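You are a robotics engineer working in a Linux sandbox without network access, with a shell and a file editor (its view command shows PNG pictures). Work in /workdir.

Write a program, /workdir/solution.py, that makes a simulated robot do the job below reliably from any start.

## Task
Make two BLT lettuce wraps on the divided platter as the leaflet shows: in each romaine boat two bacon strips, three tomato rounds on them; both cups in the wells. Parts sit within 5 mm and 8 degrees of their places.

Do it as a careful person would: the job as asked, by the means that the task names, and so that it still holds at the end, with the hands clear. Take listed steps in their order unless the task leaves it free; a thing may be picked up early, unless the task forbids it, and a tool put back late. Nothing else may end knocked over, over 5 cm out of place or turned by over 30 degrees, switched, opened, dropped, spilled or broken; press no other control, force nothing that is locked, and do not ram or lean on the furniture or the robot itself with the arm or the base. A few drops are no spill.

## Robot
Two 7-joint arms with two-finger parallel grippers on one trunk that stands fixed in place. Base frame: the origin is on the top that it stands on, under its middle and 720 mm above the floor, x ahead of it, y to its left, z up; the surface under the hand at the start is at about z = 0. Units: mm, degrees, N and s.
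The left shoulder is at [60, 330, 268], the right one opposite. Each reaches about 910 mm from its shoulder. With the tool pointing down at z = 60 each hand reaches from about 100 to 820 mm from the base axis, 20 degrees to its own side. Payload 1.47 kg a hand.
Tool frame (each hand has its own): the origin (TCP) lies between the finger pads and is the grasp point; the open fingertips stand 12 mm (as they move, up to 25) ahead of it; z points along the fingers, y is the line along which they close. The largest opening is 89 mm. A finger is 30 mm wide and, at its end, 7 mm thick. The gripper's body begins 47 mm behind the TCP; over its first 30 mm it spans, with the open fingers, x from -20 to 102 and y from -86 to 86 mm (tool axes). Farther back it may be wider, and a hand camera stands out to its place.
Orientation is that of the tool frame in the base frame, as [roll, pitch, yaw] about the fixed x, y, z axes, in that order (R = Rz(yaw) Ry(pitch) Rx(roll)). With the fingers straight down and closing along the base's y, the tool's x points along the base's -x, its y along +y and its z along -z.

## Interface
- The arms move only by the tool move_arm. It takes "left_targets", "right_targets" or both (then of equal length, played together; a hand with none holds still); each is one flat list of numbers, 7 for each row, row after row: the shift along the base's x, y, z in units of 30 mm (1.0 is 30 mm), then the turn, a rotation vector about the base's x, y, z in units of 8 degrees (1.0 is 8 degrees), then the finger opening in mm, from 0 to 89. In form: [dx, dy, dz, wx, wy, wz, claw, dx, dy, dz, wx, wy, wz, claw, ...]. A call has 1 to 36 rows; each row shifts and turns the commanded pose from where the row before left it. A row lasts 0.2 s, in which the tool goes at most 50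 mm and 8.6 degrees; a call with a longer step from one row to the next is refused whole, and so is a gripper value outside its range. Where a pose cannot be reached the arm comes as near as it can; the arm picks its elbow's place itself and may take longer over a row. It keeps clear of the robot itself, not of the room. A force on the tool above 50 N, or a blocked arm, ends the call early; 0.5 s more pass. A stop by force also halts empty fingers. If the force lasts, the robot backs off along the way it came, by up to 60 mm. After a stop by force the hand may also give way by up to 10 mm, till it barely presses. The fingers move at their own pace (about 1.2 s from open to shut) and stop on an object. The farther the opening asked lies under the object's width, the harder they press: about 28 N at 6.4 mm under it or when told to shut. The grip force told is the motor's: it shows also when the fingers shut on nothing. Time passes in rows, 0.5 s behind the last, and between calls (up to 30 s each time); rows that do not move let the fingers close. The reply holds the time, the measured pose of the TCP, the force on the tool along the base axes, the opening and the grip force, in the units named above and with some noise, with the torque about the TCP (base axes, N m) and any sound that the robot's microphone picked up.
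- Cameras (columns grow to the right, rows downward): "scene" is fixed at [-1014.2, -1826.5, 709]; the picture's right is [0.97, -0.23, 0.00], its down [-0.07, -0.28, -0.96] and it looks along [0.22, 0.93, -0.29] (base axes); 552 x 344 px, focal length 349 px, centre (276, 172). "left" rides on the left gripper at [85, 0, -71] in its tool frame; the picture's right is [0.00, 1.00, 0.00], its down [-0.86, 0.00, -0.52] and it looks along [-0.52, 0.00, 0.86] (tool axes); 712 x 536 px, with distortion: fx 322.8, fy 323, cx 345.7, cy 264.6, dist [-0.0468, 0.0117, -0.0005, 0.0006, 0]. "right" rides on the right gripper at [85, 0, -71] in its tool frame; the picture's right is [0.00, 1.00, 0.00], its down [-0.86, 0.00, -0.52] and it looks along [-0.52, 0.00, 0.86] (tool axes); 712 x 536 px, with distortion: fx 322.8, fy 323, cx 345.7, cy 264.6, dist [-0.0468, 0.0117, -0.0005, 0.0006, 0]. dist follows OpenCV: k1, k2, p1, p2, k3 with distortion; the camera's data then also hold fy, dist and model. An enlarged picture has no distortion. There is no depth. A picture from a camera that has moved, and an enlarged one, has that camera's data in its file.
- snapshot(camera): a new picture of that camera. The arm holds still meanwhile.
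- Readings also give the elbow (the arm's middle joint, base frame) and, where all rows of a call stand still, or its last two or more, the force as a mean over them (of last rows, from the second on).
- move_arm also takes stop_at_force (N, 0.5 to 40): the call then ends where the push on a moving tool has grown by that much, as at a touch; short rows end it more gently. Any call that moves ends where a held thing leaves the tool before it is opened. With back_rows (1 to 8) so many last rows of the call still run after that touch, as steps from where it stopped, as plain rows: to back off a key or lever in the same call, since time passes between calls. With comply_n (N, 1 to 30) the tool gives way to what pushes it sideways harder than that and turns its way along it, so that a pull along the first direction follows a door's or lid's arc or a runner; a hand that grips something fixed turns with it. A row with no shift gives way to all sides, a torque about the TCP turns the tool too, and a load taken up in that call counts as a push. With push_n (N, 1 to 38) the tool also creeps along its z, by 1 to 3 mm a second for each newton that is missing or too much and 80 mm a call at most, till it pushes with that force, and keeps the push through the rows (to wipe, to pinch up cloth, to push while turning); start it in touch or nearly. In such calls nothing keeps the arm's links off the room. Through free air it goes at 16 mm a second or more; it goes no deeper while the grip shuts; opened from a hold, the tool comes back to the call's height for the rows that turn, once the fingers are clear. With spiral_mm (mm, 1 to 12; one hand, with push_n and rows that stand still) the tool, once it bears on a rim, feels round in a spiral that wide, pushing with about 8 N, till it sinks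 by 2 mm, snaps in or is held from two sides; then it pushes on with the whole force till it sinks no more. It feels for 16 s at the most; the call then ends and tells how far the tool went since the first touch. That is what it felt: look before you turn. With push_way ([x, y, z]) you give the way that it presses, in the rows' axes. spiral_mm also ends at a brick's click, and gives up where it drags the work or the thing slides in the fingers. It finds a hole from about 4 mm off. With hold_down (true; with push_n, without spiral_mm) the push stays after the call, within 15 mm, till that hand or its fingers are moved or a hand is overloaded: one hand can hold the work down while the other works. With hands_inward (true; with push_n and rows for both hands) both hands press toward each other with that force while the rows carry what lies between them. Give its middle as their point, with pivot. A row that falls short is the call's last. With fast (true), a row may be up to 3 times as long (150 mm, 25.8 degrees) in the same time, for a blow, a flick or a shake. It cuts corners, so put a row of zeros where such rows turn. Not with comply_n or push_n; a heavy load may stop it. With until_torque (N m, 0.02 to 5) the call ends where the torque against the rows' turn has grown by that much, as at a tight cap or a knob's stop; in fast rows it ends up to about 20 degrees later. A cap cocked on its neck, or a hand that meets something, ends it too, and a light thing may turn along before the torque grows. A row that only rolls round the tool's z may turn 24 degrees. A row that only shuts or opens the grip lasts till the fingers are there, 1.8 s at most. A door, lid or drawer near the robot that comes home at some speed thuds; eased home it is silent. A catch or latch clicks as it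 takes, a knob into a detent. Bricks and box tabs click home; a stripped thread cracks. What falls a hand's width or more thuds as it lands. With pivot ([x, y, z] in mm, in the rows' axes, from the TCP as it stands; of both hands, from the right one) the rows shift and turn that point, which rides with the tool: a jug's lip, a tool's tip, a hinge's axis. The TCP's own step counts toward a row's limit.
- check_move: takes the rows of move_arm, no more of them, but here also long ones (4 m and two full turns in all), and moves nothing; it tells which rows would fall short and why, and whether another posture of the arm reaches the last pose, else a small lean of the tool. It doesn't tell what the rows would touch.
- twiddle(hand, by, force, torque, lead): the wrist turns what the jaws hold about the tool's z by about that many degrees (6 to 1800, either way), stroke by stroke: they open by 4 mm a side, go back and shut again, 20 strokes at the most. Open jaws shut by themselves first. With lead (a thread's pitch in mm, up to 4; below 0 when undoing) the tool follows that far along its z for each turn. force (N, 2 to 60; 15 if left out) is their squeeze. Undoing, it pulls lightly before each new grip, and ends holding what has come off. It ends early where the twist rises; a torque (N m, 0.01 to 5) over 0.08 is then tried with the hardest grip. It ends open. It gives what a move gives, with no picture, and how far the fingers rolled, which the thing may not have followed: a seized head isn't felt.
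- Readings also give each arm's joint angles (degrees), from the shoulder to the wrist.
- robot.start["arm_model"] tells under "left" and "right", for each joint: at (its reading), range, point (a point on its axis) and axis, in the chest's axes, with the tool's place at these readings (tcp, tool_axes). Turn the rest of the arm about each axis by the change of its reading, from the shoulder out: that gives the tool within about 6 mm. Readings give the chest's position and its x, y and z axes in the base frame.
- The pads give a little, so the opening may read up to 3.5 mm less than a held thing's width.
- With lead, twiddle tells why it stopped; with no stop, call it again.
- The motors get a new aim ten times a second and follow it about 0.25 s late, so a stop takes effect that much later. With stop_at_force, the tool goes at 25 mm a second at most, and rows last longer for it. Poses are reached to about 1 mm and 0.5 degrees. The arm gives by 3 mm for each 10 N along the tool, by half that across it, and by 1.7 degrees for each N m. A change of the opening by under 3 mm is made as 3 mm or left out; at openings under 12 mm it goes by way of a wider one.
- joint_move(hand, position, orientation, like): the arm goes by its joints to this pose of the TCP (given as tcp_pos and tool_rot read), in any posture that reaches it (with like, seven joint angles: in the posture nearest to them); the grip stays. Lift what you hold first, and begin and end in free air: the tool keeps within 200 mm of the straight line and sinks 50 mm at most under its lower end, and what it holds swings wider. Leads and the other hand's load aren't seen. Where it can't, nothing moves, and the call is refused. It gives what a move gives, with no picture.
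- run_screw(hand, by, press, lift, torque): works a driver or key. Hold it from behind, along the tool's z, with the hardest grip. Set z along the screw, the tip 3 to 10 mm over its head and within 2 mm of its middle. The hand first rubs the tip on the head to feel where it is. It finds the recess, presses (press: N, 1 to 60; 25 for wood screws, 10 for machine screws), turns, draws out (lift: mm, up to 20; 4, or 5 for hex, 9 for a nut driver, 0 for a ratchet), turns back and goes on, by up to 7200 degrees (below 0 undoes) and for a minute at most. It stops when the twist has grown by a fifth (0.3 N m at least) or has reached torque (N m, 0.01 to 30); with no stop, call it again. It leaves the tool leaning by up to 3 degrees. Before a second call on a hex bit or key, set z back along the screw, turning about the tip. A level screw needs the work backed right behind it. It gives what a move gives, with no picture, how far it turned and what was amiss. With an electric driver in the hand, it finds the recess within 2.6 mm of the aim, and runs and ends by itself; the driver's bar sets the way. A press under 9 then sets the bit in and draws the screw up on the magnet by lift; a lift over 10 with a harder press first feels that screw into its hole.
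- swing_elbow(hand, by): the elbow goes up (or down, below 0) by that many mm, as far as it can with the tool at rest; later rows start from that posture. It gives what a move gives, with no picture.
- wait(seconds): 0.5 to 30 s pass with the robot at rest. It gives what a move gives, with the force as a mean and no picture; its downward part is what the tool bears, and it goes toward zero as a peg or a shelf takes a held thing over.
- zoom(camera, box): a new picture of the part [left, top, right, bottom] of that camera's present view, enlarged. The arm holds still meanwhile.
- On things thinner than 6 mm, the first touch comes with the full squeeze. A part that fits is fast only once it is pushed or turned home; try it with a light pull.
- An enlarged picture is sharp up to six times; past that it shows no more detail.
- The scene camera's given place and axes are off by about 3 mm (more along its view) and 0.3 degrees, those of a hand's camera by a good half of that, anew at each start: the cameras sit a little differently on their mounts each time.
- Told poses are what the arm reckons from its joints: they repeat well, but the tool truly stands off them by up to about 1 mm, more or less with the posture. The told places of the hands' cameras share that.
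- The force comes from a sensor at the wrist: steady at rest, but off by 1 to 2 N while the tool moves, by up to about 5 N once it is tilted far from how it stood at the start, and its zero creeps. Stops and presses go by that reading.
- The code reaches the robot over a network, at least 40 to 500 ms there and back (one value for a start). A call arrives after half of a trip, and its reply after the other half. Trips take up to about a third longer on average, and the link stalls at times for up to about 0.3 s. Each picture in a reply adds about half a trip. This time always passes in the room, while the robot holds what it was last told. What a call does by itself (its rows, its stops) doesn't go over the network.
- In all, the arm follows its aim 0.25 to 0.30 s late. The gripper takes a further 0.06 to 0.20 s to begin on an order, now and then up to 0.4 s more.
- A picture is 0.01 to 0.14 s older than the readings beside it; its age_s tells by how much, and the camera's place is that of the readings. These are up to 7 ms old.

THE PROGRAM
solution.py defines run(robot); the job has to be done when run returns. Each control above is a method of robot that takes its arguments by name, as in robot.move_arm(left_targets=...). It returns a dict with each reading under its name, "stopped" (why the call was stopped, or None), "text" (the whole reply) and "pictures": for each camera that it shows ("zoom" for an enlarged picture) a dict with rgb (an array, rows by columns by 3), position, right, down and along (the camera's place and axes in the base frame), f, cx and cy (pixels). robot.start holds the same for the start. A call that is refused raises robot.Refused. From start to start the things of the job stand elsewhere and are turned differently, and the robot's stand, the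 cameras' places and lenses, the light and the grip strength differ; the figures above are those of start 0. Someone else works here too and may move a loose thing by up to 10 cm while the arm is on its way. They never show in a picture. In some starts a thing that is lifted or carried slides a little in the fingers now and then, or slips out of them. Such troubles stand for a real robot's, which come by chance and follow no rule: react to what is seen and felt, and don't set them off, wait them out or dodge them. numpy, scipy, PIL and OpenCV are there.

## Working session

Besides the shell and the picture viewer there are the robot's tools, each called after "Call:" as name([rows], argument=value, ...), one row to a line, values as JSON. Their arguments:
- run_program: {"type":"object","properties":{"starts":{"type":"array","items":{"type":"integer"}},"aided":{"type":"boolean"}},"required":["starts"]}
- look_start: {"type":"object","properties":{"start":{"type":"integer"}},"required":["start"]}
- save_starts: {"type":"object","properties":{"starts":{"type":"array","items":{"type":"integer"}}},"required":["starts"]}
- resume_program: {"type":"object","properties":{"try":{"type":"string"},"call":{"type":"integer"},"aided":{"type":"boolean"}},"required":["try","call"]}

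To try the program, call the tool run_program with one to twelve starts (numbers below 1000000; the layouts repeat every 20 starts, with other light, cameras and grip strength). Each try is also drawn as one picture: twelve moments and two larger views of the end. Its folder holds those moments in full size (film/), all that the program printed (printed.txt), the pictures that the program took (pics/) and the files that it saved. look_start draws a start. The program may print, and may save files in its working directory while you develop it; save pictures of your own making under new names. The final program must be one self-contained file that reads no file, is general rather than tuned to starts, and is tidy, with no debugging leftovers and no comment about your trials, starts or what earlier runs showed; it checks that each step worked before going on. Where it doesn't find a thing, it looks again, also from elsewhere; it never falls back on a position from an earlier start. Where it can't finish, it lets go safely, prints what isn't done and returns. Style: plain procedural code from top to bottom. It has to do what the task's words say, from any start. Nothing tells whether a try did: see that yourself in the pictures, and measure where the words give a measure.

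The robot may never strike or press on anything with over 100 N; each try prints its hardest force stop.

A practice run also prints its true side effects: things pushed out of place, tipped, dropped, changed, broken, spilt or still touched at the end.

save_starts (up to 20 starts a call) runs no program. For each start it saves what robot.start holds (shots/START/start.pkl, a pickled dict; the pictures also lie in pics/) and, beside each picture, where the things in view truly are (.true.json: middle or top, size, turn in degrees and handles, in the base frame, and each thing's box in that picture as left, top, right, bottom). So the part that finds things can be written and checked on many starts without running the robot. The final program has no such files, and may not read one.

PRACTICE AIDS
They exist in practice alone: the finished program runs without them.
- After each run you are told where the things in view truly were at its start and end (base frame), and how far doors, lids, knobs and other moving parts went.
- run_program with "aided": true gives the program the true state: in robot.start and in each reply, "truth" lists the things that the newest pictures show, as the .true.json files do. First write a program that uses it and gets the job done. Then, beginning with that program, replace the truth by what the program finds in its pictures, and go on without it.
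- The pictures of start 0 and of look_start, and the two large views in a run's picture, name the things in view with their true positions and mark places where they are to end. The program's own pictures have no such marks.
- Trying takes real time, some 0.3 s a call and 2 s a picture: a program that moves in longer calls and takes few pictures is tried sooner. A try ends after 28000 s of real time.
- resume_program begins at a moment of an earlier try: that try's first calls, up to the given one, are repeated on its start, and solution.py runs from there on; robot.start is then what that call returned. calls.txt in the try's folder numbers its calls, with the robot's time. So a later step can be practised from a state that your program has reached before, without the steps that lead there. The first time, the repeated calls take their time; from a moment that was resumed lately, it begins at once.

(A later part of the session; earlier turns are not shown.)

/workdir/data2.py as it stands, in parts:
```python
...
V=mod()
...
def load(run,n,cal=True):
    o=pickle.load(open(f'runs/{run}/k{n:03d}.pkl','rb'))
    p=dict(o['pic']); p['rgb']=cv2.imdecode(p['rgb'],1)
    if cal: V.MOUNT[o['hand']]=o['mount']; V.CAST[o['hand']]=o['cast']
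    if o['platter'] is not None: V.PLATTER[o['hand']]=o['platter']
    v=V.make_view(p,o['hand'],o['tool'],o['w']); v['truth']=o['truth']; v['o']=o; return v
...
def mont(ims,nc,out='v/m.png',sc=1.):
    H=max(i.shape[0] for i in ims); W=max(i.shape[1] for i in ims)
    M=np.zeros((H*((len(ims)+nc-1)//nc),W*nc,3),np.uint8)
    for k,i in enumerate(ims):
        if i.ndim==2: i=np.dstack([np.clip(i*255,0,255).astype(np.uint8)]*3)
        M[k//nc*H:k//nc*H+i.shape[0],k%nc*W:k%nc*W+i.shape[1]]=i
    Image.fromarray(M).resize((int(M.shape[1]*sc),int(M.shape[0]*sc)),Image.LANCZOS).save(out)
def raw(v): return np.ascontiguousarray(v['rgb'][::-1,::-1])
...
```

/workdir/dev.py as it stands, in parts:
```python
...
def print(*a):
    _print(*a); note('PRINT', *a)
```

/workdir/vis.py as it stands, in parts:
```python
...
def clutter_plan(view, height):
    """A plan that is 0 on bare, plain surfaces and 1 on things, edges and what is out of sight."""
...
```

```bash
cd /workdir; for s in 259 247; do echo == $s; grep -v follow runs/047_start$s/log.txt | sed -E 's/ +/ /g' | sed -n '14,30p' | cut -c1-120; done; echo == 253; grep -v -E "follow|seen" runs/047_start253/log.txt | grep -E "pickle|slip felt" | tail -42 | grep -v measured | sed -E 's/ +/ /g' | cut -c1-110
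```

```text
== 259
 78.3 #13 down True [0.3 0.6 -1.2] [0.2 0.1 0.6] [77 34 -11 104 9 43 63]
 83.5 #14 placed boat (0, -96, 12) [0.5 1.1 -0.0] 0.85 1.08 0.84 | err [-1.6 1.2 -0.1] t0 TRUE [0.0 1.0 0.0] y-90
 87.5 #15 seen boat [285.4 366.5 21.1] h53 t5 0.83 False
 87.5 #15 PICK boat [285.4 366.5 21.1] h53 t5 233.19
 90.2 #15 posture left True [64 -34 -37 138 -21 72 39]
 98.3 #16 measured boat [284.3 366.8 20.8] h54 t5 0.87 | err [-0.7 -0.2 0.8] t6
 100.4 #17 measured boat [284.1 366.7 21.1] h54 t5 0.86 | err [-0.9 -0.3 1.1] t6
 116.2 #17 grip boat 76.50 78.50 4.60
 116.2 #18 held boat [57.0 0.0 15.3] [-1.7 -4.3] 0.78 4.60 | err [-1.4 1.0 -0.1] t5
 116.2 #18 spot [340.0 261.0] 120.44
 120.3 #19 held boat [56.9 0.0 16.4] [-0.1 -4.4] 0.81 4.80 | err [-1.0 1.2 -1.1] t1
 132.9 #19 posture left False [-75 27 121 125 155 -71 -69]
 139.1 #20 seen boat [342.4 263.4 20.6] h54 t7 0.88 False
 139.1 #20 PICK boat [342.4 263.4 20.6] h54 t7 234.49
 143.3 #21 measured boat [340.6 261.0 21.7] h52 t2 0.88 | err [-1.4 1.0 0.7] t0
 145.6 #22 measured boat [340.3 260.8 22.1] h52 t2 0.88 | err [-1.7 0.8 1.1] t0
 148.9 #22 PRINT boat: a finger met the boat or its neighbour
== 247
 78.1 #13 held boat [54.8 0.4 14.6] [0.2 -0.8] 0.00 0.10 | err [-12.4 -187.6 88.4] t8
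 80.2 #13 PRINT boat: the boat has slipped
 81.8 #14 seen boat [347.9 215.7 20.9] h1 t5 0.92 False
 85.3 #15 seen boat [382.2 458.0 20.7] h-1 t5 0.87 False
 85.3 #15 seen boat [347.5 213.4 21.0] h2 t6 0.86 False
 85.3 #15 PICK boat [347.5 213.4 21.0] h2 t6 182.19
 89.2 #16 measured boat [348.2 213.2 26.0] h2 t9 0.88 | err [0.2 1.2 1.0] t8
 91.7 #17 measured boat [348.2 213.2 26.2] h2 t9 0.89 | err [0.2 1.2 1.2] t8
 96.8 #17 PRINT boat: a finger met the boat or its neighbour
 100.6 #18 seen boat [348.0 215.5 20.9] h1 t5 0.90 False
 103.6 #19 seen boat [383.3 458.7 21.0] h3 t3 0.85 False
 103.6 #19 seen boat [347.9 213.2 21.0] h2 t7 0.86 False
 103.6 #19 PICK boat [347.9 213.2 21.0] h2 t7 182.04
 107.6 #20 measured boat [347.7 213.2 25.3] h2 t9 0.88 | err [-0.3 1.2 0.3] t8
 109.9 #21 measured boat [347.7 213.2 25.9] h2 t9 0.88 | err [-0.3 1.2 0.9] t8
 114.9 #21 PRINT boat: a finger met the boat or its neighbour
 118.5 #22 seen boat [348.2 215.5 20.9] h2 t5 0.91 False
== 253
 810.1 #151 grip pickle 52.00 54.70 20.00
 810.1 #152 held pickle [11.3 0.0 19.0] [41.6 40.5] 0.04 20.00 | err [1.0 0.2 1.6] t52
 811.6 #153 held pickle [11.2 0.0 18.9] [41.6 40.9] 0.12 20.00 | err [0.6 0.8 0.6] t52
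 811.6 #153 PRINT pickle: the pickle has slipped
 826.2 #155 PICK pickle [293.0 109.8 22.2] h0 t51 90
 844.2 #157 grip pickle 51.70 55.70 20.30
 844.2 #158 held pickle [12.1 0.0 18.6] [41.7 40.0] 0.04 20.30 | err [0.6 0.9 0.4] t53
 845.7 #159 held pickle [11.3 -0.0 18.5] [41.9 40.4] 0.11 20.20 | err [0.3 1.6 0.6] t53
 845.7 #159 PRINT pickle: the pickle has slipped
 860.5 #161 PICK pickle [293.2 109.4 22.2] h-0 t51 90
 878.5 #163 grip pickle 51.40 55.70 19.40
 878.5 #164 held pickle [11.7 0.0 18.3] [41.0 41.3] 0.00 19.40 | err [0.9 0.5 0.6] t54
 880.1 #165 held pickle [11.0 0.1 18.2] [40.9 41.8] 0.15 19.60 | err [1.3 1.5 0.8] t54
 880.1 #165 PRINT pickle: the pickle has slipped
 895.4 #167 PICK pickle [293.8 109.1 22.2] h-0 t52 90
 914.4 #169 grip pickle 51.10 55.70 19.70
 914.4 #170 held pickle [11.9 -0.0 18.5] [41.1 41.0] 0.00 19.70 | err [0.7 -0.1 0.6] t54
 916.1 #170 slip felt [295.5 121.1 78.6] 50.90 0.10
 916.9 #171 held pickle [11.9 0.0 18.5] [41.1 41.0] 0.00 0.10 | err [8.6 -10.3 38.4] t15
 918.4 #171 PRINT pickle: the pickle has slipped
 924.7 #173 PICK pickle [287.9 118.1 22.0] h-0 t12 140
 942.5 #175 grip pickle 51.10 53.60 5.40
 942.5 #176 held pickle [-1.6 -3.1 23.8] [-6.2 -18.9] 0.87 5.40 | err [1.6 -0.6 0.6] t15
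 945.9 #177 held pickle [-1.7 -3.3 23.6] [-6.3 -19.2] 0.82 5.50 | err [1.4 0.3 0.7] t1
 956.1 #178 PICK pickle [263.1 185.9 22.2] h0 t0 190
 971.2 #180 grip pickle 52.00 55.70 19.90
 971.2 #181 held pickle [0.3 -0.4 24.5] [-0.8 0.0] 1.00 19.90 | err [2.4 0.4 0.3] t0
 976.6 #182 held pickle [0.3 -0.4 24.4] [-0.8 0.2] 1.00 20.10 | err [2.1 -0.0 0.8] t0
 978.7 #183 held pickle [0.3 -0.2 24.0] [-1.0 0.2] 1.00 20.20 | err [2.3 0.7 1.2] t0
 987.2 #184 placed pickle (52, 0, 15.5) [-0.3 0.2 0.0] 0.09 1.49 0.97 | err [1.8 -0.1 -0.5] t0 TRUE [-1.0 0.0 
 988.3 #185 placed pickle (52, 0, 15.5) [-0.4 -0.4 0.0] 0.04 1.21 1.00 | err [1.8 -0.7 -0.5] t0 TRUE [-1.0 0.0
1065.9 #198 placed pickle (52, 0, 15.5) [-0.4 -0.4 0.0] 0.14 1.69 1.00 | err [1.8 -0.7 -0.5] t0 TRUE [-1.0 0.0
```

```bash
cd /workdir && grep -v -E "follow" runs/047_start253/log.txt | grep -E "pickle|slip felt|spot|posture left" | head -40 | sed -n '1,26p' | sed -E 's/ +/ /g' | cut -c1-110; python3 - <<'E'
from data2 import *
ims=[raw(load('047_start259',n)) for n in (20,22)]+[raw(load('047_start247',n)) for n in (15,17)]+[raw(load('047_start253',n)) for n in (155,157)]
mont(ims,3,sc=0.6)
E
```

```text
 41.6 #8 posture left False [55 -34 -36 138 -20 72 31]
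 153.1 #26 slip felt [339.1 -39.0 73.8] 25.60 0.10
 213.7 #39 slip felt [349.6 -76.8 73.7] 25.60 0.00
 272.4 #48 slip felt [352.3 -71.7 43.4] 25.90 0.60
 280.1 #49 slip felt [336.9 31.2 67.2] 25.90 0.10
 392.3 #72 slip felt [327.6 -235.6 73.2] 37.60 0.10
 417.0 #79 spot [302.0 -319.9] 97.96
 456.8 #84 slip felt [349.1 -170.5 73.5] 38.10 0.10
 541.2 #100 slip felt [327.2 -142.4 72.6] 37.60 0.10
 606.6 #113 slip felt [279.5 -144.9 72.0] 37.60 0.10
 664.1 #123 spot [268.0 -272.3] 73.59
 748.3 #138 slip felt [380.8 -146.1 88.2] 37.60 1.20
 765.1 #142 seen pickle [235.2 201.8 22.2] h-0 t0 1.00 False
 765.1 #142 PICK pickle [235.2 201.8 22.2] h-0 t0 210
 766.5 #142 posture left False [64 -38 -43 137 -26 74 36]
 770.7 #143 measured pickle [237.6 202.3 25.6] h-1 t0 1.00 | err [1.6 1.3 0.6] t0
 772.9 #144 measured pickle [237.8 202.3 25.7] h-2 t0 0.96 | err [1.8 1.3 0.7] t0
 781.7 #144 grip pickle 52.00 55.20 19.80
 781.7 #145 held pickle [0.5 0.0 24.6] [-0.9 0.2] 1.00 19.80 | err [2.1 1.3 0.6] t0
 785.6 #145 slip felt [326.9 52.6 88.3] 50.90 0.00
 787.0 #146 held pickle [0.7 0.0 24.7] [13.1 -3.7] 0.28 0.00 | err [94.6 -159.7 39.1] t53
 788.5 #147 held pickle [0.3 0.0 23.4] [-8.7 2.5] 0.39 0.10 | err [94.1 -159.7 75.2] t53
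 790.1 #147 PRINT pickle: the pickle has slipped
 792.6 #149 seen pickle [293.8 110.1 22.2] h0 t51 0.99 False
 792.6 #149 PICK pickle [293.8 110.1 22.2] h0 t51 90
 797.1 #150 measured pickle [296.0 108.7 27.4] h1 t53 0.75 | err [2.0 -0.3 1.4] t53
```

View /workdir/v/m.png

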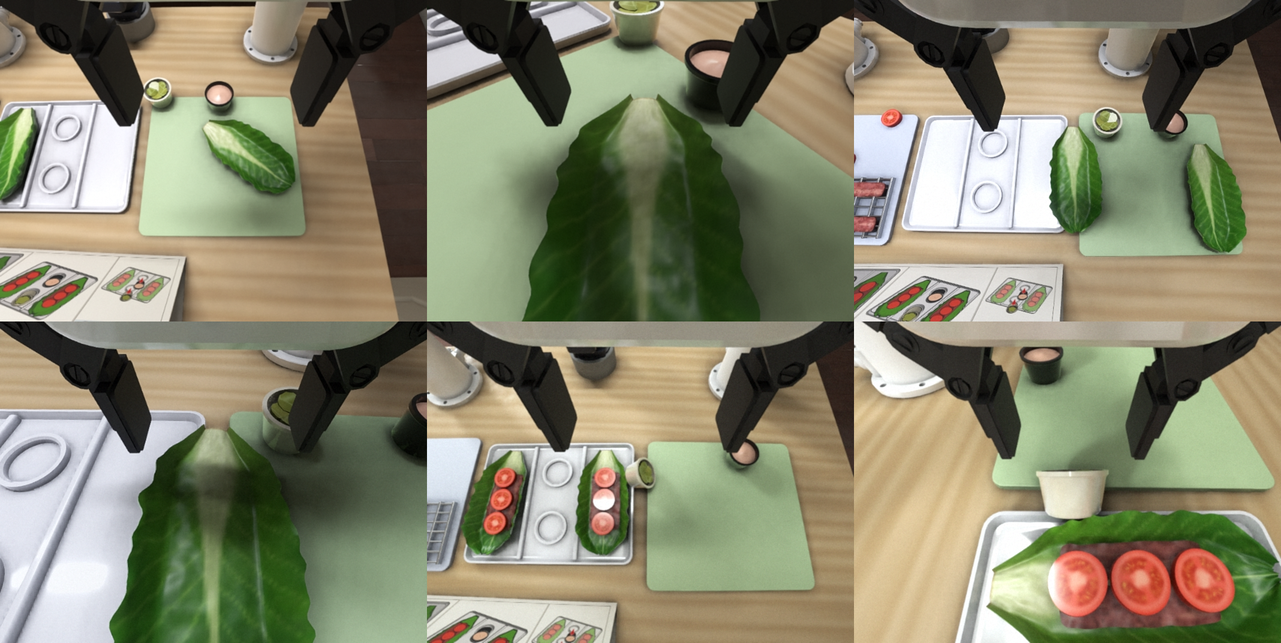

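```bash
cd /workdir && grep -E "boat|INJECT|DRAG|PRINT" runs/047_start252/log.txt | sed -E 's/ +/ /g' | sed -n '22,62p' | cut -c1-150
```

```text
 142.1 #22 seen boat [396.2 374.4 21.0] h-178 t3 0.93 False
 142.1 #22 PICK boat [396.2 374.4 21.0] h-178 t3 -178.50
 151.4 #23 measured boat [397.6 374.3 21.4] h-177 t1 0.89 | err [0.6 0.3 0.4] t0
 154.5 #24 measured boat [397.6 374.3 21.7] h-177 t1 0.90 | err [0.6 0.3 0.7] t0
 170.2 #24 grip boat 76.50 79.20 5.40
 170.2 #25 held boat [-56.3 -0.1 15.0] [0.5 0.7] 0.82 5.40 | err [-0.9 -0.5 0.5] t0
 179.2 #26 held boat [-56.3 0.3 17.1] [0.4 5.3] 0.75 4.30 | err [0.7 -0.1 -1.0] t1
 184.1 #27 held boat [-56.5 0.5 18.1] [-0.0 6.2] 0.81 4.10 | err [0.8 1.0 -1.9] t4
 199.0 #28 placed boat (0, 96, 12) [-2.0 0.5 -0.0] 0.01 1.92 0.84 | err [-1.2 1.0 -0.1] t0 TRUE [-1.0 0.0 0.0] y-90
 201.2 #29 placed boat (0, -96, 12) [1.9 -0.3 -0.1] 0.89 1.40 0.82 | err [0.1 1.2 0.0] t0 TRUE [2.0 -1.0 0.0] y-90
 201.2 #29 placed boat (0, 96, 12) [-1.7 0.5 -0.0] -0.72 1.76 0.78 | err [-0.9 1.0 -0.1] t0 TRUE [-1.0 0.0 0.0] y-90
 283.8 #40 INJECT bacon [55.1 -137.3 66.5]
 291.0 #42 PRINT bacon: the bacon has slipped
 320.2 #46 INJECT bacon [52.2 -111.7 62.7]
 327.0 #48 PRINT bacon: the bacon has slipped
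 356.4 #52 INJECT bacon [56.3 -112.9 40.7]
 367.2 #54 PRINT bacon: the bacon has slipped
 396.8 #58 INJECT bacon [36.5 -67.9 65.1]
 403.2 #60 PRINT bacon: the bacon has slipped
 506.5 #74 DRAG [0.8 2.8 0.0 0.0 0.0 5.6] 12.93 0.50 [0.3 0.3 0.5] [54 -1 -19 156 -1 25 36]
 562.8 #83 placed boat (0, -96, 12) [5.0 -2.2 -0.1] -4.53 2.05 0.80 | err [-1.5 0.8 -0.0] t0 TRUE [5.0 -3.0 0.0] y-96
 565.1 #84 placed boat (0, -96, 12) [5.2 -2.2 -0.1] -5.77 1.15 0.82 | err [-1.3 0.8 -0.0] t0 TRUE [5.0 -3.0 0.0] y-96
 565.1 #84 PRINT a boat has left its place
 565.1 #84 placed boat (0, 96, 12) [-1.2 -0.7 -0.0] -0.78 1.94 0.78 | err [-1.8 0.3 -0.1] t0 TRUE [-1.0 -1.0 0.0] y-90
 567.1 #85 PRINT a bacon has left its place
 577.0 #87 seen boat [341.9 -145.7 20.8] h-5 t1 0.82 False
 580.8 #88 placed boat (0, -96, 12) [5.1 -2.6 -0.0] -5.97 0.67 0.87 | err [0.3 1.0 0.0] t0 TRUE [5.0 -3.0 0.0] y-96
 580.8 #88 PICK boat [341.9 -145.7 20.8] h-5 t1 174.57
 585.8 #89 measured boat [341.2 -147.5 18.7] h-6 t1 0.88 | err [1.2 1.5 -0.3] t0
 589.1 #90 measured boat [341.3 -147.4 18.9] h-6 t1 0.87 | err [1.3 1.6 -0.1] t0
 604.2 #90 grip boat 76.50 78.30 4.50
 604.2 #91 held boat [55.2 -0.2 15.4] [0.2 0.2] 0.73 4.50 | err [0.5 0.1 -0.2] t0
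 607.5 #92 held boat [55.2 -0.5 17.6] [2.7 1.0] 0.83 3.30 | err [1.0 1.3 -1.6] t1
 618.7 #93 placed boat (0, -96, 12) [-0.4 -0.2 -0.0] 0.41 0.66 0.85 | err [-0.2 0.4 0.0] t0 TRUE [0.0 0.0 0.0] y-90
 621.8 #94 placed boat (0, 96, 12) [-1.8 -0.5 -0.1] -0.53 1.82 0.76 | err [-1.0 1.1 -0.1] t0 TRUE [-1.0 -1.0 0.0] y-90
 624.9 #95 PRINT a bacon has left its place
 624.9 #95 placed boat (0, -96, 12) [0.8 -0.4 -0.1] 0.60 1.19 0.82 | err [1.0 0.2 0.0] t0 TRUE [0.0 0.0 0.0] y-90
 645.7 #97 DRAG [5.9 -2.6 0.0 0.0 0.0 -0.4] 15.61 0.50 [0.4 0.6 1.1] [11 -5 22 159 4 25 29]
 660.2 #101 placed boat (0, 96, 12) [-1.4 -0.9 -0.0] -0.72 2.00 0.78 | err [-2.0 0.2 -0.1] t0 TRUE [-1.0 -1.0 0.0] y-90
 660.2 #101 placed boat (0, -96, 12) [0.5 -0.4 -0.1] 0.71 1.03 0.82 | err [-1.0 -0.4 -0.0] t0 TRUE [0.0 0.0 0.0] y-90
 697.5 #105 INJECT tomato [36.3 -7.1 67.0]
```

```bash
cd /workdir && awk '$1>283 && $1<565' runs/047_start252/log.txt | grep -E "placed bacon|INJECT|DRAG|PICK|PRINT" | sed -E 's/ +/ /g' | cut -c1-150; echo; awk '$1>620' runs/047_start252/log.txt | grep -E "placed boat \(0, -96|DRAG|PRINT a boat|PICK boat" | sed -E 's/ +/ /g' | sed -n '1,24p' | cut -c1-150
```

```text
 283.8 #40 INJECT bacon [55.1 -137.3 66.5]
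 291.0 #42 PRINT bacon: the bacon has slipped
 294.2 #43 PICK bacon [384.9 -168.5 15.4] h140 t12 139.91
 320.2 #46 INJECT bacon [52.2 -111.7 62.7]
 327.0 #48 PRINT bacon: the bacon has slipped
 330.2 #49 PICK bacon [387.3 -167.3 15.4] h140 t12 140.20
 356.4 #52 INJECT bacon [56.3 -112.9 40.7]
 367.2 #54 PRINT bacon: the bacon has slipped
 369.9 #55 PICK bacon [388.3 -168.0 15.4] h140 t12 139.53
 396.8 #58 INJECT bacon [36.5 -67.9 65.1]
 403.2 #60 PRINT bacon: the bacon has slipped
 405.9 #61 PICK bacon [390.2 -167.8 15.4] h139 t12 139.22
 448.7 #67 placed bacon (3, 82, 4) [-1.6 -1.9 -0.0] 0.41 1.90 1.00 | err [-1.2 0.1 -0.1] t0 TRUE [-2.0 -2.0 0.0] y91
 453.1 #68 PICK bacon [359.2 -469.0 15.1] h81 t2 260.92
 496.6 #74 placed bacon (3, -82, 4) [-0.0 -2.0 -0.0] -5.61 1.07 1.00 | err [-1.5 0.0 -0.0] t0 TRUE [0.0 -2.0 0.0] y-96
 506.5 #74 DRAG [0.8 2.8 0.0 0.0 0.0 5.6] 12.93 0.50 [0.3 0.3 0.5] [54 -1 -19 156 -1 25 36]
 512.7 #75 placed bacon (3, -82, 4) [0.9 -1.2 -0.0] -5.14 1.12 1.00 | err [-0.6 -0.2 -0.0] t0 TRUE [0.0 -1.0 0.0] y-95
 515.8 #76 PICK bacon [421.4 -479.2 15.3] h81 t4 260.70
 560.5 #82 placed bacon (3, -110, 4) [-1.4 0.7 -0.0] -5.26 1.79 0.85 | err [-1.9 0.7 -2.0] t9 TRUE [-1.0 0.0 2.0] y-95

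 624.9 #95 placed boat (0, -96, 12) [0.8 -0.4 -0.1] 0.60 1.19 0.82 | err [1.0 0.2 0.0] t0 TRUE [0.0 0.0 0.0] y-90
 645.7 #97 DRAG [5.9 -2.6 0.0 0.0 0.0 -0.4] 15.61 0.50 [0.4 0.6 1.1] [11 -5 22 159 4 25 29]
 660.2 #101 placed boat (0, -96, 12) [0.5 -0.4 -0.1] 0.71 1.03 0.82 | err [-1.0 -0.4 -0.0] t0 TRUE [0.0 0.0 0.0] y-90
1021.3 #148 DRAG [-2.2 14.0 -0.0 0.0 0.0 -0.0] 23.31 0.30 [0.3 0.8 0.9] [10 1 18 151 -1 28 29]
1037.4 #149 DRAG [-1.0 12.4 -0.0 0.0 0.0 -0.0] 22.95 0.10 [0.1 0.5 0.5] [11 1 17 151 -1 28 29]
1052.9 #150 DRAG [-0.2 5.6 -0.0 0.0 0.0 -0.0] 22.21 0.10 [0.5 0.5 1.1] [12 2 17 150 -1 28 30]
1201.4 #169 DRAG [0.9 5.3 -0.0 0.0 0.0 -0.0] 23.04 0.20 [0.6 0.7 0.5] [5 -5 29 158 6 27 29]
1216.6 #170 DRAG [0.0 0.8 -0.0 0.0 0.0 -0.0] 23.25 0.60 [0.2 0.3 0.8] [5 -5 29 157 5 27 30]
1230.9 #171 DRAG [-0.0 0.8 -0.0 0.0 0.0 -0.0] 22.92 0.20 [0.3 0.2 1.2] [6 -5 28 157 6 27 29]
1298.0 #182 DRAG [-0.3 6.1 0.0 0.0 0.0 -0.0] 22.48 0.20 [0.1 0.3 1.2] [15 -12 25 164 12 26 29]
1305.7 #184 placed boat (0, -96, 12) [-2.0 8.2 -0.1] 0.98 0.77 0.84 | err [-1.5 0.3 -0.0] t0 TRUE [-2.0 8.0 0.0] y-90
1308.8 #185 placed boat (0, -96, 12) [-2.3 8.5 -0.1] 0.58 0.41 0.85 | err [-1.8 0.5 -0.0] t0 TRUE [-2.0 8.0 0.0] y-90
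1308.8 #185 PRINT a boat has left its place
1329.7 #191 placed boat (0, -96, 12) [-2.5 8.6 -0.1] 0.95 0.51 0.82 | err [-0.3 1.2 0.0] t0 TRUE [-2.0 8.0 0.0] y-90
1329.7 #191 PICK boat [334.2 -134.4 21.1] h4 t3 183.79
1366.6 #196 placed boat (0, -96, 12) [-2.3 0.5 -0.0] 0.88 0.47 0.85 | err [-0.1 1.1 0.0] t0 TRUE [-2.0 0.0 0.0] y-90
1369.7 #197 placed boat (0, -96, 12) [-1.7 0.4 -0.1] 1.58 1.20 0.78 | err [0.5 1.0 0.0] t0 TRUE [-2.0 0.0 0.0] y-90
1391.4 #200 DRAG [-0.2 11.8 -0.0 0.0 0.0 -0.0] 23.04 0.70 [-0.1 0.2 0.8] [9 1 20 151 -1 28 29]
1417.2 #208 placed boat (0, -96, 12) [-2.0 7.9 -0.1] 1.81 0.93 0.83 | err [-1.5 -0.1 -0.1] t0 TRUE [-2.0 8.0 0.0] y-89
1419.7 #209 placed boat (0, -96, 12) [-2.1 8.3 -0.1] 1.32 0.72 0.82 | err [-1.6 0.3 -0.0] t0 TRUE [-2.0 8.0 0.0] y-89
1419.7 #209 PRINT a boat has left its place
1439.6 #215 placed boat (0, -96, 12) [-2.5 7.9 -0.0] 1.58 0.56 0.82 | err [-0.3 0.4 0.0] t0 TRUE [-2.0 8.0 0.0] y-89
1439.6 #215 PICK boat [334.3 -134.7 21.0] h4 t3 184.29
1479.7 #220 placed boat (0, -96, 12) [-1.3 -0.9 -0.1] 0.95 0.47 0.87 | err [-0.1 0.7 -0.0] t0 TRUE [-1.0 -1.0 0.0] y-90
```

```bash
cd /workdir && python3 - <<'E'
from data2 import *
import re
def picks(run,kind):
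    return [(int(m.group(1)),np.array(m.group(2).split(),float),float(m.group(3))) for m in re.finditer(r'#(\d+) PICK %s \[(.*?)\] h(-?\d+)'%kind,open(f'runs/{run}/log.txt').read())]
ims=[]
for run,kind,i in (('047_start250','bacon',-3),('047_start256','bacon',-3),('047_start245','bacon',8)):
    n,p,h=picks(run,kind)[i]; print(run,n,p,h)
    v=load(run,n); ims.append(raw(v))
    grid,uv,c=V.clutter_plan(v,8); ims.append(cv2.resize(c,None,fx=1.8,fy=1.8)[:536,:712][:, ::-1])
mont(ims[0::2]+ims[1::2],3,sc=0.6)
E
for s in 250 256; do grep -E "bacon|ground" runs/047_start$s/log.txt | grep -v seen | tail -32 | head -12 | sed -E 's/ +/ /g' | cut -c1-110; done
```

```text
047_start250 138 [ 340.2 -236.8   14.9] -3.0
047_start256 100 [ 370.6 -217.4   14.8] 5.0
047_start245 80 [ 336.9 -159.4   14.6] 12.0
1019.3 #130 PICK bacon [339.9 -236.7 14.9] h-3 t7 176.73
1023.5 #131 measured bacon [338.2 -236.8 8.5] h-4 t5 1.00 | err [1.2 0.2 6.5] t180
1027.1 #132 measured bacon [337.7 -236.9 5.9] h-4 t3 1.00 | err [0.7 0.1 3.9] t180
1031.6 #132 ground 8.0 True
1037.5 #132 grip bacon 26.00 26.00 0.00
1042.3 #132 grip bacon 25.10 24.80 0.00
1047.0 #132 grip bacon 24.20 23.90 0.00
1051.8 #132 grip bacon 23.30 22.80 0.10
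1056.1 #132 grip bacon 22.40 22.80 0.10
1056.1 #132 PRINT bacon: the fingers have no proper hold on the bacon
1067.3 #134 PICK bacon [339.8 -236.8 14.8] h-3 t6 176.70
1071.2 #135 measured bacon [338.0 -236.9 7.8] h-4 t4 0.99 | err [1.0 0.1 5.8] t180
 478.4 #88 PICK bacon [370.4 -217.7 14.8] h5 t5 185.14
 482.4 #89 measured bacon [369.0 -217.7 8.8] h5 t18 1.00 | err [-0.0 -0.7 0.8] t21
 485.4 #90 measured bacon [368.8 -217.7 7.4] h5 t19 1.00 | err [-0.2 -0.7 -0.6] t21
 488.5 #90 ground 16.5 True
 488.5 #90 PRINT bacon: a finger met the bacon or its neighbour
 494.6 #92 PICK bacon [370.2 -217.8 14.8] h5 t6 184.98
 498.7 #93 measured bacon [368.7 -217.7 8.1] h5 t17 1.00 | err [-0.3 -0.7 0.1] t21
 501.7 #94 measured bacon [368.8 -217.7 7.4] h5 t19 1.00 | err [-0.2 -0.7 -0.6] t21
 504.5 #94 ground 16.4 True
 504.5 #94 PRINT bacon: a finger met the bacon or its neighbour
 510.8 #96 PICK bacon [370.5 -217.7 14.8] h5 t6 184.96
 514.9 #97 measured bacon [369.2 -217.8 9.6] h5 t18 0.99 | err [0.2 -0.8 1.6] t21
```

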